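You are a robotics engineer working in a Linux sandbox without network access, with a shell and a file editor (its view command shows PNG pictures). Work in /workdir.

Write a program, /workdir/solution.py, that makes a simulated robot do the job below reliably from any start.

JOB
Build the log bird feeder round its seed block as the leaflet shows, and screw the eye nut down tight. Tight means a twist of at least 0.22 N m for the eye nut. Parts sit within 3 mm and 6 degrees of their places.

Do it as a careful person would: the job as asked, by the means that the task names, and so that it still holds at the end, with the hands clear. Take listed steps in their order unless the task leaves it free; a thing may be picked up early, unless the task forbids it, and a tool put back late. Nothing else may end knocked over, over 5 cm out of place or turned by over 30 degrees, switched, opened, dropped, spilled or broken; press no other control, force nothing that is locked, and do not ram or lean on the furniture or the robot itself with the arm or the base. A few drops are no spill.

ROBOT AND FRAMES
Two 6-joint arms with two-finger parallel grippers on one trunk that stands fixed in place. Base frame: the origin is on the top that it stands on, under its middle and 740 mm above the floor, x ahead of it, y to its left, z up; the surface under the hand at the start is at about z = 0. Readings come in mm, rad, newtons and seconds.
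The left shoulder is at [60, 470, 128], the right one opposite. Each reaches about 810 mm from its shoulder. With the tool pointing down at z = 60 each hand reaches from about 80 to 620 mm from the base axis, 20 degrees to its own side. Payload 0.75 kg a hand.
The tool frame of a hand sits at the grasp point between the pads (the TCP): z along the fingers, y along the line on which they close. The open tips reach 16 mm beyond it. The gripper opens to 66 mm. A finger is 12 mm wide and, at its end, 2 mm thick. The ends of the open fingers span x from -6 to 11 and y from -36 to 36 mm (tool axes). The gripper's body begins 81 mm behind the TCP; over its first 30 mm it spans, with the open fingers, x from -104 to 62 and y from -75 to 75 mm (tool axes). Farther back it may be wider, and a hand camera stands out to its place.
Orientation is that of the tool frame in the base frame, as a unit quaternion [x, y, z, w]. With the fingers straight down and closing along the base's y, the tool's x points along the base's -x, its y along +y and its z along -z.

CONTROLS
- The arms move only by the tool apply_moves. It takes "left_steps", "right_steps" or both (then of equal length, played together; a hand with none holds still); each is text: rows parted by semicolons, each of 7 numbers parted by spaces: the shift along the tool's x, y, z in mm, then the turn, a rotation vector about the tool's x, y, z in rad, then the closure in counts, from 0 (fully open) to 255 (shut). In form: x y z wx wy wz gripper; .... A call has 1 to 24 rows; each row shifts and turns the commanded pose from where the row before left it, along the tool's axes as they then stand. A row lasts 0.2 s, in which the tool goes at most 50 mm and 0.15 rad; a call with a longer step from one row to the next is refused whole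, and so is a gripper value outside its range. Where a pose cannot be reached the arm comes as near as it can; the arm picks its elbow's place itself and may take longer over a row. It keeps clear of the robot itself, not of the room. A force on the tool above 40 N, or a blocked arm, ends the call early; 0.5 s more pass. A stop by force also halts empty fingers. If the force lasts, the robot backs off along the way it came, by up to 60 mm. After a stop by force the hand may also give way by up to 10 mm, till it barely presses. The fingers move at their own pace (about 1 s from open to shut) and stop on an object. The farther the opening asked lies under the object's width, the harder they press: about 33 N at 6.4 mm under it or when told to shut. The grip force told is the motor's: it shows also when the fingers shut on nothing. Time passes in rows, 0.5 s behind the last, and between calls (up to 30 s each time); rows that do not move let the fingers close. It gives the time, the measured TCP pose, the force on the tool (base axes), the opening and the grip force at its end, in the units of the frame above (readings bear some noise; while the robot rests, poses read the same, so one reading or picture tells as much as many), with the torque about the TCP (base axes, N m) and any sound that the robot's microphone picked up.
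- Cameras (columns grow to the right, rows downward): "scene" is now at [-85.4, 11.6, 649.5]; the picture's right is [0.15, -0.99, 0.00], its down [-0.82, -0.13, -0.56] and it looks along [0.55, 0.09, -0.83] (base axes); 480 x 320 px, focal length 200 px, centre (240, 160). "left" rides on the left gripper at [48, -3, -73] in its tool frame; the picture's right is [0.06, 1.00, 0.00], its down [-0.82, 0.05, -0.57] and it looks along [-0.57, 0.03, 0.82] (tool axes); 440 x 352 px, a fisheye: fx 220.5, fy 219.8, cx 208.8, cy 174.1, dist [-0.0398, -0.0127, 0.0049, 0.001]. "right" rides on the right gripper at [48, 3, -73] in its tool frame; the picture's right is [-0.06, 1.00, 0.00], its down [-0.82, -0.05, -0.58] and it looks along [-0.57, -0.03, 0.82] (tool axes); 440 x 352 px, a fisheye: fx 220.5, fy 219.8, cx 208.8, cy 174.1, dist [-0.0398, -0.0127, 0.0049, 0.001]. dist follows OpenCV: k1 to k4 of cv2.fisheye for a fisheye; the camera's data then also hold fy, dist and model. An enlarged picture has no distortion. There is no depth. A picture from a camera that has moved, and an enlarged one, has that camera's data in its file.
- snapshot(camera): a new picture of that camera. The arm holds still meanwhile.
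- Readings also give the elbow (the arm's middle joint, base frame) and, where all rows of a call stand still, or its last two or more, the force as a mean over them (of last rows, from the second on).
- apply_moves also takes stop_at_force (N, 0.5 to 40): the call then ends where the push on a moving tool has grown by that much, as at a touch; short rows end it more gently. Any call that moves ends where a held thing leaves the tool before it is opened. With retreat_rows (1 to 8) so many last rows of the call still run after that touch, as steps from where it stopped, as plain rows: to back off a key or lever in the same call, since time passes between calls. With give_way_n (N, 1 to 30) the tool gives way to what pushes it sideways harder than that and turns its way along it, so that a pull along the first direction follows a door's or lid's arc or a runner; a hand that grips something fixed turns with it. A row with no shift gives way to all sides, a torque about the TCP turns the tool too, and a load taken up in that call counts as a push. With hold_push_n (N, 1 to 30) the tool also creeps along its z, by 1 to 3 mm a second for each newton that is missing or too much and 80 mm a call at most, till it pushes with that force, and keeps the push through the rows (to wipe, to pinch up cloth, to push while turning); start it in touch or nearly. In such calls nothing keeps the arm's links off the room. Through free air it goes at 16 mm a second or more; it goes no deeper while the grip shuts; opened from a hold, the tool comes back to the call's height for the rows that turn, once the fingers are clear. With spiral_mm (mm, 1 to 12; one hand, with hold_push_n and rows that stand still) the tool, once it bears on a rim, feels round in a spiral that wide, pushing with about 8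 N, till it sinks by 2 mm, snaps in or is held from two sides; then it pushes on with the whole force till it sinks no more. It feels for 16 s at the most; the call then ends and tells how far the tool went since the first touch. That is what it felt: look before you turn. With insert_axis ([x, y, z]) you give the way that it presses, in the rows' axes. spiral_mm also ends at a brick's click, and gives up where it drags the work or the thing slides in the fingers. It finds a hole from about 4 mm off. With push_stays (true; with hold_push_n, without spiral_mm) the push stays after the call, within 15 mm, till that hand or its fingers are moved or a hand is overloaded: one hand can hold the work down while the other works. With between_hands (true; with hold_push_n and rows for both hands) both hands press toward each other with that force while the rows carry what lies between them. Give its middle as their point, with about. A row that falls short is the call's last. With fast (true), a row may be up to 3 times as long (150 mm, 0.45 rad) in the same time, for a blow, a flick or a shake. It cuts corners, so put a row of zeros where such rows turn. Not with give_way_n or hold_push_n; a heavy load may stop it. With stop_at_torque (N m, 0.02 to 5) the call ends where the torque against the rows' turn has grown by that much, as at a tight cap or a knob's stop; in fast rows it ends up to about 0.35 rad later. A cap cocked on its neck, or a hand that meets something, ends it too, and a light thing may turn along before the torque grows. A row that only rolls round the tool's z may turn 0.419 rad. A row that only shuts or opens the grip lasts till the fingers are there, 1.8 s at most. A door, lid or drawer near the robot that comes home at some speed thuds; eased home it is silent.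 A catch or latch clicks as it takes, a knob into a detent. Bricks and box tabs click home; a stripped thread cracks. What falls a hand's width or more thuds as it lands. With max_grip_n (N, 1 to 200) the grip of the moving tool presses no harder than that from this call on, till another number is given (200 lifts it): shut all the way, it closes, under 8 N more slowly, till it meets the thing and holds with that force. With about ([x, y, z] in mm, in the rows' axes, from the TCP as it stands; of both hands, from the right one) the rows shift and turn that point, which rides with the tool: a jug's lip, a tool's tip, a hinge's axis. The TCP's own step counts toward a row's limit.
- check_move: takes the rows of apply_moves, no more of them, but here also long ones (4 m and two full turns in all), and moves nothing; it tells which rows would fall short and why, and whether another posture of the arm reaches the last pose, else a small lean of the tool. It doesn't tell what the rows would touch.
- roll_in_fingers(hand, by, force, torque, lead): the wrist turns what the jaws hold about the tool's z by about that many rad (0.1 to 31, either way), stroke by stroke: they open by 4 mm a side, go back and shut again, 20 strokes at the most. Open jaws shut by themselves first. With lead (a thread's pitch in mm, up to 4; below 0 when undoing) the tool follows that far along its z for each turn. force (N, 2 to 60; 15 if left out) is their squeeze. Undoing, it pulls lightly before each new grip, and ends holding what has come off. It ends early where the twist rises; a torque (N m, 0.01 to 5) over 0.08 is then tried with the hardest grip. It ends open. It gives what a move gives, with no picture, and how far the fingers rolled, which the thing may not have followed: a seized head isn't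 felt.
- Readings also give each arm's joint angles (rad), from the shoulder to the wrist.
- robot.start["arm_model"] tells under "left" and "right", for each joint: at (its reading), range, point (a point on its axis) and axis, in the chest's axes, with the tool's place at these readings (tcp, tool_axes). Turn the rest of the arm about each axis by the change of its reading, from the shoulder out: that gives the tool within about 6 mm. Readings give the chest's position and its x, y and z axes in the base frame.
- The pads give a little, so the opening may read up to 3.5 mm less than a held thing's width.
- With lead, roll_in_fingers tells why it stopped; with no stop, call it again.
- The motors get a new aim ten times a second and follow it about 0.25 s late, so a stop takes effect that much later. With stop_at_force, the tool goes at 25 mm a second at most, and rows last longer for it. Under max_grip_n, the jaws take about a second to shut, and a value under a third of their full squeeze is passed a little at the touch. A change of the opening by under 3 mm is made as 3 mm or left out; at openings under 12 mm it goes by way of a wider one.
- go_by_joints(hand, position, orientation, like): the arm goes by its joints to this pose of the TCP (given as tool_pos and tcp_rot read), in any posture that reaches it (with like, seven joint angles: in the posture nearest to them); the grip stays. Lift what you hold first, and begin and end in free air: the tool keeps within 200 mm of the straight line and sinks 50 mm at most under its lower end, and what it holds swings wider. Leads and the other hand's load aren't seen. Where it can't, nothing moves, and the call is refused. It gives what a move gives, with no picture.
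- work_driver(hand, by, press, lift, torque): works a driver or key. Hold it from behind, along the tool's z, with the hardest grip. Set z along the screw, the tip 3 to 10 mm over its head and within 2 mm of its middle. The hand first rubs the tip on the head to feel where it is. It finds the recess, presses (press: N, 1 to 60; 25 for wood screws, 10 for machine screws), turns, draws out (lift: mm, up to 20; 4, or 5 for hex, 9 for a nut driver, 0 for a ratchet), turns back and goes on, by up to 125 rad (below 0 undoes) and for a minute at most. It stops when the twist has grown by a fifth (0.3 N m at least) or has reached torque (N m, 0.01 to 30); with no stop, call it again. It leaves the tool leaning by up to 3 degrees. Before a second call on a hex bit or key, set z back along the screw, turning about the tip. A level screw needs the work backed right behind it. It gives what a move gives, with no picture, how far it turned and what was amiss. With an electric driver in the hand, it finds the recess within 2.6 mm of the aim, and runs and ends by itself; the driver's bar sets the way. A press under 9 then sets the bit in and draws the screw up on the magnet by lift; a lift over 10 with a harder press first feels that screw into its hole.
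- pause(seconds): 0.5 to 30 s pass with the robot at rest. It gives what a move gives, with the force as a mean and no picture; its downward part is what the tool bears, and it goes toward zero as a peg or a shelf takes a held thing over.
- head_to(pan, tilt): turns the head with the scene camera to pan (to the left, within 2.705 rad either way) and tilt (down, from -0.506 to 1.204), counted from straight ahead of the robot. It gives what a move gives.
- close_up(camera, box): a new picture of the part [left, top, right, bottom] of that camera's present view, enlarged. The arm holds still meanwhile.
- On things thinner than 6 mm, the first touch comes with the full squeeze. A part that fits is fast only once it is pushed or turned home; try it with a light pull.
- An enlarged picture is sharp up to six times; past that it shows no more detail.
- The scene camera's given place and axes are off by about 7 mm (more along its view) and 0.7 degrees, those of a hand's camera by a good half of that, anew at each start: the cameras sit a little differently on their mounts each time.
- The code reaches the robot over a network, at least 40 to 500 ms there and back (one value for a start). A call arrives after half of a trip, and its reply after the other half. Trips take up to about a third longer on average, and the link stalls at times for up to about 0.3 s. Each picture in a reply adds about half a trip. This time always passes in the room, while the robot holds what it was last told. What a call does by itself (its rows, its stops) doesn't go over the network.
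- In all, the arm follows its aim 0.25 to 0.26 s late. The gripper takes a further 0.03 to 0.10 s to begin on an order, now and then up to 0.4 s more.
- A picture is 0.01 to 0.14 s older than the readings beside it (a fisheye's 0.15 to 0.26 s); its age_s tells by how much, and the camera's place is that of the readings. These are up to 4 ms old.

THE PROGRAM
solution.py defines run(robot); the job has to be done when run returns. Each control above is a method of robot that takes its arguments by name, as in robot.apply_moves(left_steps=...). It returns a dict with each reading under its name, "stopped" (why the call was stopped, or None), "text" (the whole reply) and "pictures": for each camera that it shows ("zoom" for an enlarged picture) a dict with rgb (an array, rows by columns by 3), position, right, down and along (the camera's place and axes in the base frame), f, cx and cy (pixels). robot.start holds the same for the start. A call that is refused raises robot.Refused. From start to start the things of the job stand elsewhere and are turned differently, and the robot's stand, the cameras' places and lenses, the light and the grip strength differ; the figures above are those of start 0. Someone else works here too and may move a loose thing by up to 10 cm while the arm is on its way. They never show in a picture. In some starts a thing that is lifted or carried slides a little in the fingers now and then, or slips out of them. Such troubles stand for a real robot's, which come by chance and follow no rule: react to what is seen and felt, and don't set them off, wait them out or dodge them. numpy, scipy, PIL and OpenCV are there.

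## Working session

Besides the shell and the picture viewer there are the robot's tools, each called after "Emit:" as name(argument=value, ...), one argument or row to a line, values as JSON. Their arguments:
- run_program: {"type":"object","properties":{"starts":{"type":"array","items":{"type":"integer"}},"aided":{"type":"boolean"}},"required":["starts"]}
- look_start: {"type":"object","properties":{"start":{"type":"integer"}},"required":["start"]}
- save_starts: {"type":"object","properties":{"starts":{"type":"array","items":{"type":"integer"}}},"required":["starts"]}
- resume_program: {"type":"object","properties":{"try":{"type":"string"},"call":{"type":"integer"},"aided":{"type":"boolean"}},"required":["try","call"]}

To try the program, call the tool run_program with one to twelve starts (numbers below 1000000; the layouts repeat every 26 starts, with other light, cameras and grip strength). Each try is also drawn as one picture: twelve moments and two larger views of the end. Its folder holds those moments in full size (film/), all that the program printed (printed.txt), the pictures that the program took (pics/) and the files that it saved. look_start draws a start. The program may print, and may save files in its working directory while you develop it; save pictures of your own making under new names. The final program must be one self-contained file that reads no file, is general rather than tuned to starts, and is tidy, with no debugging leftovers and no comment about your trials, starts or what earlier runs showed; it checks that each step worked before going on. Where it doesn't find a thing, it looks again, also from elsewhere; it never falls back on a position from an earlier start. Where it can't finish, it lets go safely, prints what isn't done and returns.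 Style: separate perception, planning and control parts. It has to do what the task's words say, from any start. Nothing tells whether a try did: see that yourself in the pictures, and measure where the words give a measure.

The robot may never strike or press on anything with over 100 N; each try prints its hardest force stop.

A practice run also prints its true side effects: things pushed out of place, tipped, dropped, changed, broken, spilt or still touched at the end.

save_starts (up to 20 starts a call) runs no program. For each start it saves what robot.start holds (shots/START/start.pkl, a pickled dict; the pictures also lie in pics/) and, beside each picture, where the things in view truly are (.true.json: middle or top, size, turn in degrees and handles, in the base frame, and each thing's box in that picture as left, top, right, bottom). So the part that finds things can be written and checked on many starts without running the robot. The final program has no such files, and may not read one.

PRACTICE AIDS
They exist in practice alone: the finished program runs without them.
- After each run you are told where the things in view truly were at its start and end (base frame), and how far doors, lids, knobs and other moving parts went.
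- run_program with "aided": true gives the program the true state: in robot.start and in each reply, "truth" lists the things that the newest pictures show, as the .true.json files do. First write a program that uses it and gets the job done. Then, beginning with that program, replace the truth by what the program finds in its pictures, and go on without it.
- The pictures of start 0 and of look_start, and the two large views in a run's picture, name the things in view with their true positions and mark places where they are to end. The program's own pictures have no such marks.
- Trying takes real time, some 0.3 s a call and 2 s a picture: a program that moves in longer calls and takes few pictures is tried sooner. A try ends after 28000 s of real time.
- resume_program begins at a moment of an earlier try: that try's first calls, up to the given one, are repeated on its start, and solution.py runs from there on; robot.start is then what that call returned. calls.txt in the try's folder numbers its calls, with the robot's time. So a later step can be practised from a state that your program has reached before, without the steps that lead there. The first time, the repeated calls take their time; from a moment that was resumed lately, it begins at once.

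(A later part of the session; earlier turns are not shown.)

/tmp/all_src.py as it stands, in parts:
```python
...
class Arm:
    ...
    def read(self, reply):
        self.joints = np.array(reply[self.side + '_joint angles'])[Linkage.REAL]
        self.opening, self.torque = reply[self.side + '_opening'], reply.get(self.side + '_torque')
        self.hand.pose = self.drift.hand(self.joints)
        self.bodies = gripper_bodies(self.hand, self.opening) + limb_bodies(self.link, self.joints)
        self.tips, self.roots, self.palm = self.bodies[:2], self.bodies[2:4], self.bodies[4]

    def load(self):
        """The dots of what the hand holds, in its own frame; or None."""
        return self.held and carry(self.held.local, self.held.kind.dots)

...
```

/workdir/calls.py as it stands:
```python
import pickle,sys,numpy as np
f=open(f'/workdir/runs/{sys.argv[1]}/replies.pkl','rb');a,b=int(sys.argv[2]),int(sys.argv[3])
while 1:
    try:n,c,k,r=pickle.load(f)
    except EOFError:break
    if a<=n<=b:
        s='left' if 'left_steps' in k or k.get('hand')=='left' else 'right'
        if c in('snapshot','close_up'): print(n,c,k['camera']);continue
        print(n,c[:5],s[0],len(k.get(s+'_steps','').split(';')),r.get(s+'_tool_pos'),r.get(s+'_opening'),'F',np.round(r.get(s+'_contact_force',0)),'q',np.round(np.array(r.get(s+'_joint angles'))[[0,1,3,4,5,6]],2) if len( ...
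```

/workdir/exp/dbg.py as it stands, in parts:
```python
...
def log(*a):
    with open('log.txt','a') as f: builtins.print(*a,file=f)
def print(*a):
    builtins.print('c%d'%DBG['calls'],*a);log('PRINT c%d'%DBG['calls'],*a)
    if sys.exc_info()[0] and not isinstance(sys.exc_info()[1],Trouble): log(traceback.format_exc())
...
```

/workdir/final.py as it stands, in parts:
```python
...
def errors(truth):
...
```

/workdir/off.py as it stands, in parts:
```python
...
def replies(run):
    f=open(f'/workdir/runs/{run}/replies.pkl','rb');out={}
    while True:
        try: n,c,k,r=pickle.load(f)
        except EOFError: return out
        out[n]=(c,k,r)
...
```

```bash
cd /workdir && for r in 158 173; do echo $r; awk '/misfit sink/{s=$0} /judged (log|gable)/{sub(/.*sink/,"",s); print s, $2,$3,$4,$5, substr($0,index($0,"[")); s=""} /^PRINT/{print}' runs/047_start$r/log.txt | cut -c1-170; done; python3 final.py 047_start158 047_start173
```

```text
158
 [[0.3, -0.2, -1.4], [0.3, -0.4, -0.6]] log True 0.75 0.36 [ 0.9  0.4 -0.1 -0.1  0.7  0. ] SEAT Terr [ 0.6 -0.  -0. ] yaw -0 tilt 180/180
 [[0.2, -0.8, 0.1], [0.2, -1.4, -0.6]] log True 0.73 0.46 [-0.6 -1.1 -0.4 -0.2  0.1 -0.5] SEAT Terr [-0.6  1.   0. ] yaw -0 tilt 0/0
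 [[-0.6, 0.9, -0.2], [-0.4, 0.9, 0.6]] log True 0.71 0.47 [ 0.5 -0.4 -1.2 -0.2 -0.7  0.5] SEAT Terr [1.  0.6 0. ] yaw 0 tilt 0/0
 [[1.6, 0.8, 0.1], [1.4, 0.8, -0.3]] log True 0.75 0.56 [ 0.8 -1.3  0.5  1.6  0.1  0.3] SEAT Terr [-1.  -0.6 -0. ] yaw -1 tilt 0/0
 [[0.0, 2.1, 0.6], [0.0, 2.1, 0.5]] log True 0.75 0.42 [ 1.1  0.   0.5 -0.7 -0.5  0. ] SEAT Terr [ 0.4 -1.  -0. ] yaw -1 tilt 0/0
 [[0.6, 0.0, 0.4], [0.6, 0.3, 0.2]] log True 0.70 0.16 [-0.3 -0.3 -0.3 -0.3  0.1  0.1] SEAT Terr [0.6 1.  0. ] yaw 0 tilt 180/180
 [[-0.1, -0.6, -0.0], [0.2, -0.6, -0.9]] log True 0.87 0.24 [-0.4 -0.3  0.1  0.9 -0.5 -0.6] SEAT Terr [-0.   0.4 -0. ] yaw 0 tilt 0/0
PRINT c312 Trouble: a part has slipped from the right hand
 [[1.1, 1.1, -1.6], [1.4, 1.1, -0.3]] log True 0.74 0.57 [ 1.3 -0.9 -0.  -0.6 -0.8  0.5] SEAT Terr [ 0.  -0.4 -0. ] yaw -1 tilt 0/0
 [[0.2, 0.6, -0.1], [0.2, 0.2, 0.4]] log True 0.69 0.22 [ 0.4  0.4  0.3 -0.2 -0.3  0.2] SEAT Terr [ 0.6 -0.   0. ] yaw 0 tilt 180/180
 [[1.3, -0.4, 0.4], [1.3, -0.2, 0.3]] log True 0.89 0.41 [-0.1 -1.1  0.4 -0.6  0.4 -0. ] SEAT Terr [-1.6  0.  -0. ] yaw -0 tilt 0/0
 [[-0.5, -1.1, -0.2], [-0.9, -1.0, -0.6]] gable True 0.81 0.23 [-0.6  0.2 -0.2  0.1 -0.2 -0.2] SEAT Terr [1.  1.4 0.5] yaw 0 tilt 0/0
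 [[-0.6, -0.1, 0.9], [-1.2, -0.1, 0.4]] gable True 0.84 0.10 [ 0.2  0.   0.2 -0.1 -0.1 -0.5] SEAT Terr [0.  0.6 0.5] yaw 0 tilt 0/0
PRINT c1238 The feeder is built and the eye nut is tight.
PRINT c1238 t 2205 real 4041
173
 [[-0.8, -0.0, 0.3], [-0.8, -0.3, -0.4]] log True 0.82 0.18 [ 0.   0.5  0.1  0.3 -0.5 -0.3] SEAT Terr [ 0.4 -1.   0. ] yaw 0 tilt 0/0
 [[0.7, 1.1, 0.6], [0.7, 0.8, -0.0]] log True 0.78 0.18 [ 0.2 -0.4 -0.   0.1  0.2 -0.3] SEAT Terr [-0.4 -1.   0. ] yaw 0 tilt 0/0
 [[2.0, 1.1, -0.1], [1.9, 1.1, 0.3]] log True 0.68 0.66 [ 1.  -1.5 -1.4 -1.5 -1.   0.2] SEAT Terr [-1.  -1.6  0. ] yaw 0 tilt 0/0
 [[0.2, 0.4, 0.0], [0.2, 0.4, 0.7]] log True 0.79 0.32 [ 0.  -0.3  0.8 -0.   0.3  0.1] SEAT Terr [-0.  -1.4  0. ] yaw 0 tilt 0/0
 [[-0.0, -0.4, 0.1], [-0.0, -0.4, 0.7]] log True 0.65 0.26 [-0.3  0.6  0.6 -0.  -0.5 -0.1] SEAT Terr [-0.6 -0.  -0. ] yaw 0 tilt 180/180
 [[0.6, 0.3, -0.7], [0.6, 0.2, -0.1]] log True 0.62 0.20 [-0.3 -0.5 -0.4 -0.4  0.3  0. ] SEAT Terr [-0.4  0.  -0. ] yaw 0 tilt 0/0
 [[1.1, 1.6, 0.6], [1.2, 1.6, -0.3]] log True 0.83 0.46 [ 0.7 -1.  -0.5 -1.2 -0.5 -0.1] SEAT Terr [-1.  -1.6  0. ] yaw 0 tilt 0/0
 [[-1.2, 0.8, -0.9], [-0.7, 0.8, -0.2]] log True 0.67 0.12 [ 0.2  0.3  0.3 -0.3  0.3  0.1] SEAT Terr [-0.  -0.4  0. ] yaw 0 tilt 0/0
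 [[-0.3, 0.2, -0.2], [-0.3, 0.3, 0.4]] log True 0.87 0.17 [-0.   0.3  0.4  0.   0.5  0.1] SEAT Terr [-0.4 -1.   0. ] yaw -0 tilt 0/0
 [[0.1, 0.6, 0.2], [0.1, 0.7, -0.2]] log True 0.76 0.23 [-0.1 -0.6 -0.   0.3  0.4 -0.1] SEAT Terr [-1.6 -0.  -0. ] yaw -0 tilt 0/0
 [[-0.5, -1.1, 0.9], [0.1, -1.1, 0.2]] gable True 0.75 0.43 [-0.9 -0.8  0.2  0.   0.1  0.1] SEAT Terr [-1.   0.4 -0.5] yaw 0 tilt 0/0
 [[2.2, -3.8, 1.3], [2.7, -3.7, 1.5]] gable True 0.69 0.75 [-1.5 -1.3  1.6  0.2  0.4 -0.1] SEAT Terr [-3.   3.6 -0.5] yaw 1 tilt 0/0
PRINT c514 Trouble: a part has slipped from the left hand
PRINT c609 Trouble: a part has slipped from the left hand
PRINT c1211 The feeder is built and the eye nut is tight.
PRINT c1211 t 2172 real 3983
47 158 0.8 1.0 1.0 0.8 0.5 0.7 1.0 0.6 1.9 2.1 1.9 0.6 3.0(3,-0,-1) 2.2 0.7
47 173 2.1 1.0 0.9 1.7 1.7 2.0 1.9 1.2 2.2(2,-0,0) 1.6 1.4 1.3 2.4(2,-1,-1) 2.3(1,-2,-1) 1.1
```

```bash
cd /workdir && cat > t75.py <<'EOF'
"""time series of gable and roof errors, per checkpoint"""
from final import *
for run in sys.argv[1:]:
    L=open(f'/workdir/runs/{run}/log.txt').read().split('\n')
    cps=[(int(l.split()[1]),int(l.split()[3])) for l in L if l.startswith('CP')]
    f=open(f'/workdir/runs/{run}/replies.pkl','rb');H={};z=0
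    while True:
        try: n,c,k,r=pickle.load(f)
        except EOFError: break
        if 'truth' not in r: continue
        past=[s for m,s in cps if m<n]
        if not past or past[-1]>4: continue
        st=past[-1] if past[-1] else -(past.count(0)//10)
        for key,v in errors(r['truth']).items():
            if key[0] in(6,7): H.setdefault(st,{}).setdefault(key,[]).append(v[0][:2])
    print(run[9:],' || '.join('%d:'%st+' '.join('(%.1f,%.1f)'%tuple(np.mean(H[st][k][-12:],axis=0)) for k in sorted(H[st])) for st in sorted(H,reverse=True) if st in(3,2,1,0,-2)))
EOF
python3 t75.py $(ls runs | grep -E '^047_') 046_start140 046_start143
```

```text
157 3:(-0.1,-0.5) (0.1,-0.5) (-1.0,0.2) || 2:(-0.1,-0.5) (0.5,-0.5) (-1.0,0.2) || 1:(-0.1,-0.5) (-0.0,-0.4) (-1.0,0.2) || 0:(-0.5,-0.2) (-0.2,-0.1) (-0.3,0.4) || -2:(-0.6,0.8) (0.6,0.1) (-0.0,0.2)
158 3:(-1.4,0.9) (-0.6,0.0) (-1.0,1.0) || 2:(-0.6,-0.0) (3.6,0.2) (-0.9,-1.1) || 1:(-0.6,-0.1) (3.6,0.3) (-0.9,-1.1) || 0:(-0.5,-0.2) (2.9,-0.5) (-1.9,-0.8) || -2:(0.3,0.0) (2.8,-0.0) (-1.1,-1.3)
161 3:(-0.7,-2.0) (0.8,-1.0) (-1.0,0.0) || 2:(0.2,-1.3) (0.8,-1.0) (-1.0,-0.6) || 1:(-0.8,-1.0) (0.6,-1.0) (-1.0,0.0) || 0:(-1.0,-1.0) (0.9,-1.0) (-1.0,-0.2) || -2:(-0.6,0.0) (0.7,-0.7) (0.0,-0.3)
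163 3:(-2.0,0.0) (-2.0,-1.9) (-0.0,2.0) || 2:(-2.0,0.2) (-2.0,-1.0) (-0.0,2.0) || 1:(-1.3,0.3) (-2.0,-1.0) (-0.0,1.3) || 0:(-0.3,0.2) (-1.0,-0.9) (-0.1,1.0) || -2:(-0.3,0.2) (-0.7,-1.3) (-0.4,0.3)
164 3:(0.0,0.0) (0.0,0.0) (0.0,0.0) || 2:(0.0,0.0) (0.0,0.0) (0.0,0.0) || 1:(0.0,0.0) (0.0,0.0) (0.0,0.0) || 0:(-0.6,-0.1) (-0.3,-0.3) (-0.0,0.7) || -2:(-1.4,0.4) (-1.5,-0.0) (0.4,1.4)
167 3:(-0.6,-0.1) (-1.3,-1.0) (-1.1,0.9) || 2:(-0.6,-0.1) (-1.3,-1.0) (-1.1,0.9) || 1:(-0.6,-0.1) (-1.3,-1.0) (-1.1,0.9) || 0:(-0.5,-0.2) (-0.7,-1.0) (-0.6,0.4) || -2:(-1.2,-0.0) (-0.4,-1.6) (-0.5,0.5)
173 3:(-3.7,-2.9) (-1.5,-3.4) (-1.9,2.1) || 2:(-3.7,-2.9) (-1.6,-3.9) (-1.9,2.1) || 1:(-3.7,-2.9) (-1.6,-3.9) (-1.9,2.1) || 0:(-2.6,-2.4) (-0.6,-3.0) (-1.0,1.3) || -2:(0.9,-0.1) (2.3,-0.4) (1.2,-1.7)
179 3:(-0.9,0.0) (0.0,0.0) (-1.0,-0.0) || 2:(0.0,0.0) (0.0,0.0) (-1.0,-0.0) || 1:(0.0,0.0) (0.0,0.0) (-1.0,-0.0) || 0:(-0.8,-0.1) (0.5,0.1) (-1.0,0.3) || -2:(0.5,0.3) (0.4,-0.1) (0.0,0.0)
140 3:(0.5,2.0) (-0.6,1.0) (0.0,0.0) || 2:(0.5,2.0) (-0.6,1.0) (0.0,0.0) || 1:(2.3,2.1) (0.3,2.0) (0.9,-0.9) || 0:(1.7,2.4) (0.0,1.4) (1.4,-0.9) || -2:(1.9,2.4) (0.1,1.6) (1.5,-1.1)
143 3:(-0.3,1.0) (-1.7,-0.9) (0.1,1.0) || 2:(-0.3,1.0) (-1.7,-0.9) (0.1,1.0) || 1:(-0.3,1.0) (-1.7,-0.9) (0.1,1.0) || 0:(-0.5,0.3) (-1.8,-0.6) (-0.3,1.0) || -2:(-1.2,2.4) (-1.0,1.2) (1.6,1.1)
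```

```bash
cd /workdir && awk '/^CP .* stage 3 /{p=1} /^CP .* stage 2 /{p=0} p' runs/047_start158/log.txt | cut -c1-215 | tail -12; grep -h "judged roof" runs/04[5-7]*/log.txt | cut -c12-120
```

```text
  L97 c484 l share 0.65/6571 0.71/1963 hand [-0.3 -1.   0.7 -0.2 -0.1 -0. ] held [-0.1 -0.3  0.4 -0.   0.3  0. ] fl [ 0.2 -1.6 -0.1] Terr [ 0.2 -0.6  1.2] yaw -1 tilt 1/1  slide 0.00
  L98 c490 l share 0.64/10942 0.71/4227 hand [-0.2  0.2 -0.4 -0.  -0.   0. ] held [-0.1  0.  -0.2 -0.   0.  -0.1] fl [-0.5  0.2  0. ] Terr [-0.5 -0.4  1.1] yaw -0 tilt 0/0  slide 0.00
    misfit align [[-0.3, -1.6, 41.1]]
  L99 c500 l share 0.63/10943 0.71/4216 hand [-0.3 -0.   0.1 -0.   0.   0. ] held [ 0.  0. -0.  0. -0. -0.] fl [-0.2 -0.   0. ] Terr [-0.2 -0.4  1.3] yaw -0 tilt 0/1  slide 0.00
    misfit align [[-0.0, 0.2, 41.3]]
    misfit sink [[-0.2, 0.6, 41.3]]
    dip 11.6 moved [  1.2  -1.9 -12.3]
    misfit sink [[0.9, -1.1, 29.0]]
  L100 c506 l share 0.62/10289 0.71/4185 hand [-0.3 -0.   0.3  0.  -0.1 -0.1] held [0.  0.  0.1 0.  0.  0. ] fl [-0.1 -0.1 -0. ] Terr [-0.4 -0.6  1.2] yaw -0 tilt 1/2  slide 0.00
    misfit thread [[0.7, -1.0, 29.1]]
  L101 c510 r share 0.75/1524 0.84/694 hand [-0.1  0.1 -0.5 -0.1  0.   0. ] tgt [ 0.5 -6.7  2.3  3.8 -0.2  0. ] fl [ 0.6 -0.   0.2] Terr [-0.9 -3.2  3.4] yaw -0 tilt 4/0 
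    judged roof False 0.84 2.43 [-6.6 -0.3  2.3 -0.1 -3.8 -0.2] SEAT Terr [-1.  1.  1.] yaw -0 tilt 0/0
roof False 0.78 [ 6.7 -0.5  1.8 -0.   1.1  0.2] SEAT Terr [ 0. -0.  1.] yaw -1 tilt 0/0
roof True 0.90 [ 0.6  1.1  0.2 -0.7 -0.4  1.2] SEAT Terr [ 0. -0.  1.] yaw -1 tilt 0/0
roof False 0.78 [-5.4 -0.4  1.5  0.8 -1.7  1.2] SEAT Terr [-1. -0.  1.] yaw -0 tilt 0/0
roof False 0.85 [1.4 1.  2.8 0.1 0.7 0.1] SEAT Terr [-1. -0.  1.] yaw -0 tilt 0/0
roof False 0.79 [ 0.7 -0.1  3.   0.3  0.7 -0.2] SEAT Terr [-1. -0.  1.] yaw -0 tilt 0/0
roof False 0.87 [ 0.6  0.5  2.6  0.2  0.8 -0.1] SEAT Terr [-1. -0.  1.] yaw -0 tilt 0/0
roof False 0.81 [-6.6  2.   2.2 -0.  -0.7  0.1] SEAT Terr [-1.  1.  1.] yaw -0 tilt 0/0
roof True 0.90 [-0.5  0.3  0.2  0.1  1.5  0.1] SEAT Terr [-1.  1.  1.] yaw -0 tilt 0/0
roof True 0.68 [ 0.3  0.1  0.4  0.3 -0.7  1. ] SEAT Terr [0. 0. 1.] yaw -0 tilt 0/0
roof False 0.79 [-5.3 -0.2  1.8 -1.4 -2.1 -2.1] SEAT Terr [0. 0. 1.] yaw -0 tilt 0/0
roof True 0.88 [ 0.1 -1.4  0.1  0.3  0.6  0.4] SEAT Terr [0. 0. 1.] yaw -0 tilt 0/0
roof True 0.71 [ 0.  -0.7  0.1  0.4 -0.   0.2] SEAT Terr [-1. -0.  1.] yaw -0 tilt 0/0
roof True 0.79 0.50 [-0.6 -1.2  0.3  0.8 -0.2  0.7] SEAT Terr [ 0. -1.  1.] yaw -1 tilt 1/0
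roof False 0.86 1.94 [-5.1 -1.2  2.1 -0.8 -1.8 -2.8] SEAT Terr [-1.  0.  1.] yaw 3 tilt 0/0
roof True 0.91 0.45 [ 0.1  1.   1.1 -0.5 -0.  -1.9] SEAT Terr [-1.  0.  1.] yaw 3 tilt 0/0
roof True 0.86 0.59 [ 1.3 -1.   0.9  2.   0.3 -1.6] SEAT Terr [-2.  0. -1.] yaw 2 tilt 0/2
roof True 0.69 0.23 [-0.3 -0.5  0.3  0.1  0.4  0.5] SEAT Terr [ 0. -1.  1.] yaw 0 tilt 0/0
roof False 0.86 2.16 [-5.8  0.6  2.  -0.8 -3.  -0.2] SEAT Terr [-0. -0.  1.] yaw -1 tilt 0/0
roof True 0.86 0.40 [ 0.4 -0.1  0.2  0.6  0.7  1.8] SEAT Terr [-0. -0.  1.] yaw -1 tilt 0/0
roof False 0.80 2.25 [ 5.9 -1.2  0.9  0.6  1.5 -0.1] SEAT Terr [-0.  1.  1.] yaw -1 tilt 0/0
roof True 0.83 0.33 [ 0.3  0.5 -0.3 -0.4 -0.6  1.5] SEAT Terr [-0.  1.  1.] yaw -1 tilt 0/0
roof True 0.64 0.52 [-0.7 -1.2  0.3  0.4  0.2 -0.4] SEAT Terr [-0. -1.  1.] yaw 1 tilt 1/0
roof False 0.84 2.39 [-6.5  0.3  1.7  0.1 -3.5  0.4] SEAT Terr [-1.  0.  1.] yaw 0 tilt 0/0
roof True 0.90 0.20 [ 0.4 -0.  -0.5  0.1  0.  -0.2] SEAT Terr [-1.  0.  1.] yaw 0 tilt 0/0
roof False 0.84 2.43 [-6.6 -0.3  2.3 -0.1 -3.8 -0.2] SEAT Terr [-1.  1.  1.] yaw -0 tilt 0/0
roof True 0.86 0.71 [ 1.  -1.6 -0.2  0.7  0.3 -1.7] SEAT Terr [-1. -1.  1.] yaw 2 tilt 0/0
roof True 0.68 0.18 [-0.3  0.3 -0.   0.   0.4 -0.8] SEAT Terr [-1.  0.  1.] yaw 1 tilt 0/0
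roof False 0.83 2.51 [ 6.7 -0.7  1.6  0.5  1.3 -0.6] SEAT Terr [0. 2. 1.] yaw 0 tilt 0/0
roof False 0.86 1.00 [-1.3 -0.2  2.5  0.6 -0.3  0.7] SEAT Terr [0. 2. 1.] yaw 0 tilt 0/0
roof True 0.92 0.49 [ 1.3 -0.3 -0.5  0.8 -0.3 -0.5] SEAT Terr [0. 2. 1.] yaw 0 tilt 0/0
roof False 0.76 2.58 [-6.9  1.   2.2 -0.  -1.8 -0.6] SEAT Terr [0. 0. 1.] yaw -0 tilt 0/0
roof True 0.88 0.22 [-0.1 -0.6  0.4  0.5  0.5  0.4] SEAT Terr [0. 0. 1.] yaw -0 tilt 0/0
roof False 0.78 2.18 [-5.9 -0.1  1.6 -1.7 -1.9 -2.3] SEAT Terr [-1.  1.  1.] yaw -1 tilt 0/0
roof False 0.93 0.98 [ 1.7 -0.9  2.4 -0.6 -0.5  0.9] SEAT Terr [-1.  1.  1.] yaw -1 tilt 0/0
roof True 0.92 0.82 [ 1.6 -1.4  2.  -0.2 -0.6  0.6] SEAT Terr [-1.  1.  1.] yaw -1 tilt 0/0
roof False 0.85 2.12 [-5.6  1.3  1.3 -2.  -2.6 -2.6] SEAT Terr [-2.  2.  1.] yaw 1 tilt 1/0
roof True 0.88 0.46 [-0.3 -1.2  0.1 -0.5  0.9 -0.4] SEAT Terr [-2.  2.  1.] yaw 1 tilt 1/0
roof True 0.68 0.17 [ 0.4 -0.2  0.1  0.  -0.5 -0.6] SEAT Terr [-1. -0.  1.] yaw -0 tilt 0/0
```

```bash
cd /workdir && awk '/L101 /{p=1} /L103 /{p=0} p' runs/047_start158/log.txt | cut -c1-215; python3 calls.py 047_start158 500 520; cat > t76.py <<'EOF'
import pickle,sys
f=open(f'/workdir/runs/{sys.argv[1]}/replies.pkl','rb');a,b=int(sys.argv[2]),int(sys.argv[3]);names=sys.argv[4].split(',');last=None
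while 1:
    try:n,c,k,r=pickle.load(f)
    except EOFError:break
    if a<=n<=b and 'truth' in r:
        s=' '.join('%s%s%d/%s'%(t['name'][-4:],str([int(v) for v in t['centre']]).replace(' ',''),t['yaw'],t.get('tilt')) for t in r['truth'] if any(m in t['name'] for m in names))
        if s!=last: print(n,s)
        last=s
EOF
python3 t76.py 047_start158 490 540 roof,gable,floor
```

```text
  L101 c510 r share 0.75/1524 0.84/694 hand [-0.1  0.1 -0.5 -0.1  0.   0. ] tgt [ 0.5 -6.7  2.3  3.8 -0.2  0. ] fl [ 0.6 -0.   0.2] Terr [-0.9 -3.2  3.4] yaw -0 tilt 4/0 
    judged roof False 0.84 2.43 [-6.6 -0.3  2.3 -0.1 -3.8 -0.2] SEAT Terr [-1.  1.  1.] yaw -0 tilt 0/0
CP 510 stage 2 try 1 t 950 real 1321
check roof
  L102 c516 r share 0.87/1774 0.86/917 hand [-0.2 -0.5 -0.6  0.  -0.1 -0. ] tgt [ 0.2  3.3 -0.2 -0.2  0.8 -2.8] fl [-1.5  2.4 -1.2] Terr [ 0.2 -0.2  0.9] yaw 0 tilt 1/0 
    judged roof True 0.86 0.71 [ 1.  -1.6 -0.2  0.7  0.3 -1.7] SEAT Terr [-1. -1.  1.] yaw 2 tilt 0/0
explore collar [583.1 237.7  15.2] left [ 572.6  255.8   81.7  120.2   14.4 -179.7]
500 close_up scene
501 apply l 8 [434.4, 12.1, 202.9] 21.5 F [-2.  1.  3.] q   
502 snapshot left
503 snapshot right
504 close_up left
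505 close_up right
506 close_up scene
507 apply l 12 [434.1, 13.0, 174.1] 21.5 F [ 1. -7.  8.] q   
508 apply l 2 [435.7, 14.6, 172.3] 29.4 F [ 1. -3.  4.] q   
509 apply l 7 [404.9, 15.2, 191.2] 29.4 F [  9. -19.   0.] q   
510 snapshot right
511 apply l 24 [401.9, 425.9, 268.5] 29.4 F [11. -3.  4.] q   
512 apply l 10 [309.6, 485.7, 295.0] 29.4 F [9. 1. 6.] q   
513 apply r 24 [442.5, -71.4, 214.5] 65.5 F [14.  8. -0.] q   
514 apply r 13 [431.3, -64.2, 204.6] 65.5 F [14.  7. -0.] q   
515 apply r 2 [431.1, -64.3, 204.7] 65.5 F [12.  7.  0.] q   
516 snapshot right
517 apply r 23 [320.2, -469.1, 292.2] 65.5 F [8. 0. 0.] q   
518 apply l 17 [587.9, 271.2, 84.4] 29.4 F [-17.   5.  -1.] q   
519 apply l 2 [588.8, 271.0, 84.6] 65.9 F [-6.  2.  1.] q   
520 snapshot left
490 loor[447,13,103]88/0 able[402,14,134]88/0 able[491,10,134]88/0 roof[447,12,192]88/0
496 loor[447,13,103]88/0 able[402,14,134]88/0 able[491,10,134]88/0 roof[447,14,192]88/1
502 loor[447,13,103]88/0 able[402,14,134]88/0 able[491,10,134]88/0 roof[448,13,180]88/2
510 loor[447,13,103]88/0 able[402,14,134]88/0 able[491,11,134]88/0 roof[448,12,151]88/0
516 loor[445,16,103]87/0 able[400,21,134]85/0 able[489,13,134]85/0 roof[446,17,151]85/0
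```

View /workdir/runs/047_start164/film.png

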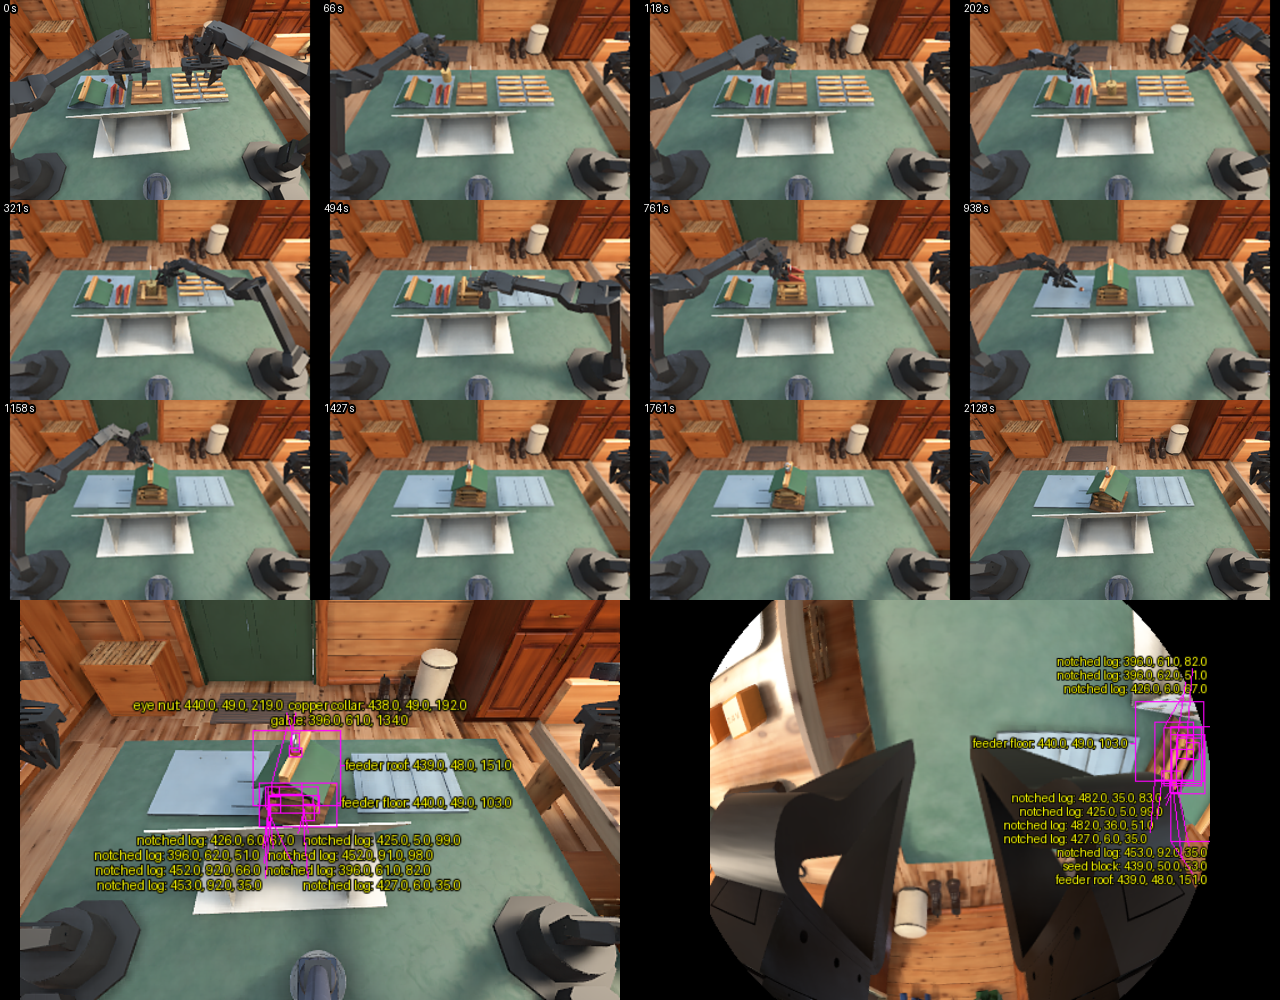

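```bash
cd /workdir && awk '/^CP 1[0-2][0-9] /{p=1} /^CP 2[0-9][0-9] /{p=0} p' runs/047_start163/log.txt | grep -v '^rack' | cut -c1-220 | head -48
```

```text
CP 117 stage 14 try 1 t 203 real 324
take log cost 6.4 right [ 498.5 -256.8   29.1  -89.3    1.3    0.2] [ 499.3 -320.3   38.7   90.7   -1.3  179.8] w 22.0
  L23 c120 r share 0.84/2537 0.75/258 hand [-0.1 -0.4 -0.3  0.1 -0.3 -0. ] tgt [ 2.2 -0.3 -1.3  1.4  1.2 -0.7] fl [0. 0. 0.] Terr [  0.  -18.1   1.8] yaw 0 tilt 3/0  slide 0.01
  grip right 20.4 20.0
  L24 c128 r share 0.59/1595 0.21/378 hand [ 1.2  0.1  0.9 -0.   0.1 -0. ] held [-1.6  0.1 -0.2 -0.8  1.2 -0.6] fl [-0.1  0.4  0. ] Terr [ 1.1 86.1 25.4] yaw -0 tilt 2/0  BEST [-3.8  0.   0.8 -0.2 -0.5 -0. ] 0.13 slide 0
PRINT c128 Trouble: the log has shifted in the fingers
CP 128 stage 14 try 2 t 230 real 354
survey c 132
  L25 c141 r share 0.55/1501 0.11/385 hand [-0.2  0.2 -0.4  0.   0.  -0. ] held [-37.1  -0.3  23.5  -0.3 -36.5   2.1] fl [ 0.2 -0.1 -0.1] Terr [-38.4  91.2  -8.4] yaw -2 tilt 37/0  BEST [ 3.2 -0.1  0.2  0.1  1.7  0.2] 0.
PRINT c141 Trouble: there is no room for the right hand
CP 141 stage 14 try 3 t 259 real 399
survey c 145
put down [ 341.1 -548.9   10.9  132.     0.     0. ]
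  L26 c154 r share 0.48/787 0.30/467 hand [-0.1 -0.3 -0.1 -0.1  0.  -0.1] held [-30.   -1.  -23.8  -0.2   6.    0.4] fl [0. 0. 0.] Terr [ 44.8 -50.8  10.4] yaw -0 tilt 5/13  BEST [-2.7  3.  -0.2 -0.3 -0.2  0. ] 0.28 slid
  !! 160 apply_moves None | 
PRINT c160 Trouble: the right arm has fallen short
CP 160 stage 14 try 4 t 306 real 456
survey c 163
explore log [ 501.1 -239.    26.1] right [ 479.  -254.9  105.9 -139.7   15.3  180. ]
  L27 c173 r share 0.88/5502 0.91/886 hand [-0.3 -0.3 -0.3 -0.   0.2 -0. ] tgt [-0.2  0.   0.1 -0.6 -1.4 -0.7] fl [-0.6  0.2 -0.1] Terr [ 0.9 -0.4  0.3] yaw 0 tilt 2/0  slide 0.00
  -> [(array([ 457.2, -238.8,   26.1,  -90. ,    0. ,    0.8]), np.True_), (array([ 545.2, -239. ,   26.2,  -89.8,    0.4,    0.7]), np.True_), (array([ 412.9, -238.9,   26.2,  -89.7,    0.4,    0.7]), np.True_), (array(
explore log [ 297.9 -497.4   10.8] right [ 320.9 -478.2   92.4   39.6   14.5  179.5]
  L28 c178 r share 0.87/2231 0.95/907 hand [ 0.2  0.  -0.5 -0.  -0.1  0.1] tgt [ -0.2   1.1   0.2 -17.1  17.7   0.1] fl [0. 0. 0.] Terr [ 1.3 -1.2  0.1] yaw 0 tilt 25/19  slide 0.01
  -> [(array([ 297.8, -496.4,   11. ,  133.1,    0.3,   24.7]), np.True_)]
take log cost 7.8 right [ 305.1 -339.4   11.1   77.2   -0.1    3.2] [ 293.1 -394.8   22.  -102.8    0.1  176.8] w 22.0
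  L29 c182 r share 0.71/2276 0.92/409 hand [-0.1 -0.   0.4 -0.1  0.1 -0. ] tgt [ 0.6 -0.4 -0.1 -0.4 -1.3  0. ] fl [ 0.3 -0.2  0.2] Terr [ 0.1 -1.  -0. ] yaw -1 tilt 2/0  slide 0.00
  grip right 21.0 18.8
  !! 188 apply_moves stopped in row 11 (right hand): the held thing left the tool; the commanded pose is now the measured one | 
PRINT c188 Trouble: a part has slipped from the right hand
CP 188 stage 14 try 5 t 361 real 514
survey c 191
explore log [ 292.1 -235.    10.9] right [ 321.6 -222.2   84.7   20.3   15.4 -179.8]
  L30 c202 r share 0.87/2794 0.93/847 hand [-0.3  0.2 -0.3 -0.1 -0.1 -0. ] tgt [-0.3  0.6  0.7  2.4  2.2  0.5] fl [-0.2  0.5  0.1] Terr [-0.2 -1.1  0.5] yaw -0 tilt 3/180  slide 0.00
  -> [(array([ 291.9, -234.4,   11.6, -106.3,    0.4,   -2.5]), np.True_)]
take log cost 9.4 right [ 412.9 -238.9   26.2  -89.7    0.4    0.7] [ 412.8 -240.1   34.8   90.1   14.6  179.2] w 22.0
  L31 c207 r share 0.83/2550 0.93/456 hand [ 0.8  0.3  0.7  0.1 -0.1  0. ] tgt [ 0.3  0.2  0.2 -0.2  0.1 -0.5] fl [0. 0. 0.] Terr [ 0.1 -1.   0.4] yaw -0 tilt 1/0  slide 0.01
  grip right 20.7 19.8
hand-over [436.7  42.4 190.9 -61.6  45.5  64.6] cost 8.8 w 22.0
  L32 c216 r share 0.84/2415 0.89/562 hand [-0.3  0.7 -0.4 -0.1  0.1  0. ] held [ 0.4  0.1 -0.4  0.2  0.1 -0. ] fl [-0.2 -0.7 -0.1] Terr [-0.5 -0.1  1.4] yaw 1 tilt 72/72  BEST [ 0.  -0.   0.  -0.   0.   0.1] 0.89 slide 
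  L33 c220 l share 0.79/3804 0.79/928 hand [ 0.7  0.1  0.2  0.   0.2 -0.1] tgt [-0.2  0.2  0.9 -0.   0.   0.1] fl [-0.2  0.1 -0.1] Terr [-0.   0.4  0.5] yaw 1 tilt 72/71  BEST [ 0.   0.  -0.  -0.1  0.  -0. ] 0.79 slide 0
  L34 c223 l share 0.80/3758 0.77/900 hand [-1.  -0.4  0.6  0.1 -0.  -0.1] tgt [ 0.9 -0.1 -0.4 -0.2  0.1 -0.3] fl [0.2 0.1 0.1] Terr [-0.2  0.9  1.2] yaw 0 tilt 72/71  BEST [ 0.  0. -0. -0.  0. -0.] 0.78 slide 0.02
  grip left 21.0 18.9
  L35 c233 l share 0.69/2039 0.61/434 hand [-0.1 -0.5  0.3  0.1 -0.  -0.1] held [ 1.6  0.1  0.5  0.5 -0.  -0.4] fl [ 0.4 -0.1 -0.1] Terr [-0.7  0.  -0.1] yaw 1 tilt 179/179  BEST [-0.1  0.  -0.  -0.2  0.   0. ] 0.62 slid
  L36 c235 l share 0.64/1759 0.53/438 hand [ 0.3  0.2 -0.3  0.1  0.   0. ] held [ 0.   0.  -0.   0.1  0.  -0.1] fl [-0.1 -0.3 -0. ] Terr [-0.3  0.2  0.7] yaw 0 tilt 180/180  BEST [-0. -0.  0.  0.  0.  0.] 0.53 slide 0.03
    misfit align [[0.3, -0.1, 7.7], [0.3, 0.3, 7.8]]
    misfit sink [[0.7, -1.0, 7.7], [0.7, -0.6, 7.8]]
    dip 9.7 moved [-0.4  1.6 -8.3]
    misfit sink [[0.3, 0.7, -0.5], [0.3, 1.5, -0.9]]
```

```bash
cd /workdir && grep -B9 -A3 '!! 736' runs/047_start163/log.txt | cut -c1-220; python3 calls.py 047_start163 731 737 q; grep -B6 -A3 'PRINT c631' runs/047_start164/log.txt | cut -c1-220;  python3 calls.py 047_start164 628 632 q
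```

```text
  L129 c711 l share 0.81/7714 0.77/1419 hand [ 0.2  0.3 -0.3 -0.  -0.1  0. ] held [-0.2 -0.   0.3 -0.  -0.5 -0.5] fl [0.2 0.4 0. ] T none 
    misfit align [[1.0, -0.9, 3.1]]
  L130 c726 l share 0.81/7680 0.76/1458 hand [ 0.1 -0.  -0.9  0.   0.  -0. ] held [-0.1  0.1  0.1  0.   0.   0.2] fl [ 0.1  0.  -0. ] T none 
    misfit align [[-1.3, -0.0, 2.0]]
  L131 c732 l share 0.81/7699 0.75/1412 hand [ 0.3  0.1  0.6 -0.  -0.1  0. ] held [ 0.  -0.  -0.1  0.1 -0.   0. ] fl [-0.1 -0.1 -0. ] T none 
    misfit align [[0.4, 0.0, 4.2]]
    misfit sink [[0.2, 0.4, 4.2]]
    dip 9.2 moved [ 1.  -0.2 -6.2]
    misfit sink [[1.0, 0.4, -2.0]]
  !! 736 apply_moves stopped in row 6 (left hand): the force on the tool passed its limit at 40 N (the readings are from after the stop); the commanded pose is now the measured one | stops so far: 1, the hardest at 40 N
PRINT c736 Trouble: the left arm was stopped: stopped in row 6 (left hand): the force on the tool passed its limit at 40 N (the readings are from after the stop); the commanded pose is now the measured one
CP 736 stage 1 try 2 t 1350 real 1889
    dip -14.0 moved [1.4 2.9 0.2]
731 close_up right
732 close_up scene
733 apply l 6 [418.0, -40.1, 237.3] 3.3 F [-10.  20.  -4.] q [ 1.1   0.53  0.98 -0.56  1.02  0.86]  
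734 apply l 24 [424.5, -36.7, 245.9] 3.3 F [-13.  12.  -5.] q [ 0.82  0.46  1.1   0.58  0.86 -0.75]  
735 apply l 11 [425.1, -37.0, 247.7] 3.3 F [-19.  14.  -8.] q [ 0.72  0.78  0.55  0.81  1.41 -1.13]  
736 apply l 8 [424.6, -34.3, 247.9] 3.3 F [-12.  11.  -6.] q [ 0.72  0.76  0.57  0.79  1.41 -1.13] stopped in row 6 (left hand): the force on the tool passed its limit a 
737 apply l 8 [426.0, -31.4, 248.3] 3.1 F [ 26. -22.   4.] q [ 0.71  0.76  0.57  0.78  1.41 -1.13]  
    misfit align [[0.0, -0.2, 1.9]]
    misfit sink [[-0.3, 0.0, 1.9]]
    dip 6.9 moved [ 0.5 -0.4 -3.7]
    misfit sink [[0.2, -0.3, -1.8]]
    dip -14.0 moved [ 0.3  0.  -0.4]
    dip 0.0 moved [ 0.  -1.   0.4]
PRINT c631 Trouble: the left arm has fallen short
CP 631 stage 0 try 1 t 1111 real 1673
survey c 634
rack[507,-252,0,1,0,0] | loor[485,46,0,91,0,0] | flet[321,69,0,2,0,0] | tray[507,311,0,-1,0,0]
628 apply l 8 [489.2, 38.8, 190.9] 16.4 F [  3.  -2. -10.] q [0.46 1.02 0.55 1.36 1.62 1.52]  
629 apply l 2 [490.7, 38.5, 191.1] 16.4 F [-26.  14.  -4.] q [0.46 1.03 0.52 1.35 1.63 1.54]  
630 apply l 2 [491.3, 37.9, 194.9] 32.5 F [-22.  12.  -1.] q [0.46 1.04 0.5  1.35 1.63 1.55]  
631 apply l 7 [512.0, 69.6, 199.3] 32.5 F [-14.   5.   1.] q [0.4  1.14 0.29 1.37 1.71 1.65]  
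632 go_by l 1 [512.2, 69.7, 201.9] 32.5 F [-11.   5.   2.] q [0.4  1.14 0.28 1.38 1.71 1.66]  
```

```bash
cd /workdir && grep -B6 -A22 'PRINT c536' runs/047_start161/log.txt | cut -c1-200 | grep -v '  L[0-9]'; grep -B4 -A1 'PRINT c1167' runs/047_start179/log.txt | cut -c1-220; grep -B3 'PRINT c514\|PRINT c609' runs/047_start173/log.txt | cut -c1-160; grep -h -m1 '^rack' runs/04[67]*/log.txt | grep -oE '\| (log|able)\??\[[-0-9]+,[-0-9]+,[0-9]+' | sed -E 's/\[.*,/ /' | sort | uniq -c
```

```text
    judged collar True 0.66 0.14 [ 0.4 -0.1  1.4  0.5 -0.4 -0. ] SEAT Terr [ 1.  -0.   0.5] yaw 18 tilt 0/0
CP 528 stage 1 try 1 t 1164 real 1653
explore eye nut [582.2 400.   17.8] left [ 553.2  447.7   75.8  -60.   -45.2 -179.7]
  -> [(array([ 571.3,  383.8,   25.7,  -10.4,  -38.5, -114.1]), np.True_)]
PRINT c536 Trouble: no hand can take the eye nut
CP 536 stage 1 try 2 t 1182 real 1678
survey c 537
rack[473,-217,0,0,0,0] | loor[434,40,1,-90,0,0] | flet[289,-4,0,5,0,0] | tray[474,336,0,0,0,0] |  nut?[571,384,26,-10,-38,-114]
explore eye nut [580.2 402.   18.8] left [539.3 436.7  68.5 -39.9 -44.4 179.4]
  -> [(array([ 571.8,  382.5,   22.5,  -25.6,   -1.6, -101.6]), np.True_)]
take eye nut cost 13.3 left [ 571.8  382.5   22.5  -25.6   -1.6 -101.6] [571.  381.6  33.8  64.7 -10.4 178.3] w 18.0
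  grip left 16.8 32.9
hand-over [ 433.2 -133.4  136.1  131.8   43.1 -113.3] cost 7.9 w 7.0
  grip right 5.9 33.2
watch [ 416.5  178.   291.  -168.7   -3.9 -141.2]
  sighted [('roof', array([  0.5,   0.9, 189.2, -91.1,  -0.2,   0.2])), ('collar', array([  1. ,  -0.9, 189.3, 139.5,  -0.1,   0.2]))]
  grip right 6.0 25.1
stroke [0.09, 0.12, 0.15] z 197.6 floor [446.1  57.4  81. ] [([445.0, 56.0, 103.0], 80.0)]
CP 1162 stage 0 try 26 t 2227 real 4019
  L166 c1167 l share 0.89/2834 0.80/836 hand [ 0.1 -0.2  0.9  0.  -0.1  0.1] tgt [-3.9 -1.6  0.1  0.1  0.1  5.7] fl [-4.2 -1.4 -1. ] T none 
PRINT c1167 Trouble: there is no room for the left hand
CP 1167 stage 0 try 27 t 2239 real 4034
  L101 c505 l share 0.82/1437 0.86/402 hand [-0.2  0.5 -0.3  0.  -0.1  0.1] tgt [-0.2  2.   0.4 -0.3 -0.2  0.1] fl [ 0.  -0.1 -0. ] Terr [ 1.   1.4 -0.4] yaw 66
  grip left 26.6 2.8
  !! 514 apply_moves stopped in row 8 (left hand): the held thing left the tool; the commanded pose is now the measured one | 
PRINT c514 Trouble: a part has slipped from the left hand
--
  L117 c605 l share 0.68/1616 0.63/994 hand [-0.4 -0.1  0.4  0.   0.  -0. ] tgt [-0.   0.2 -0.1  0.2  0.8  0.1] fl [0. 0. 0.] T none 
  grip left 16.8 28.0
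  !! 609 apply_moves stopped in row 6 (left hand): the held thing left the tool; the commanded pose is now the measured one | 
PRINT c609 Trouble: a part has slipped from the left hand
     30 | able 26
      1 | able? 21
      1 | able? 22
    151 | log 26
      2 | log 27
      1 | log 28
      1 | log 29
      5 | log? 11
```

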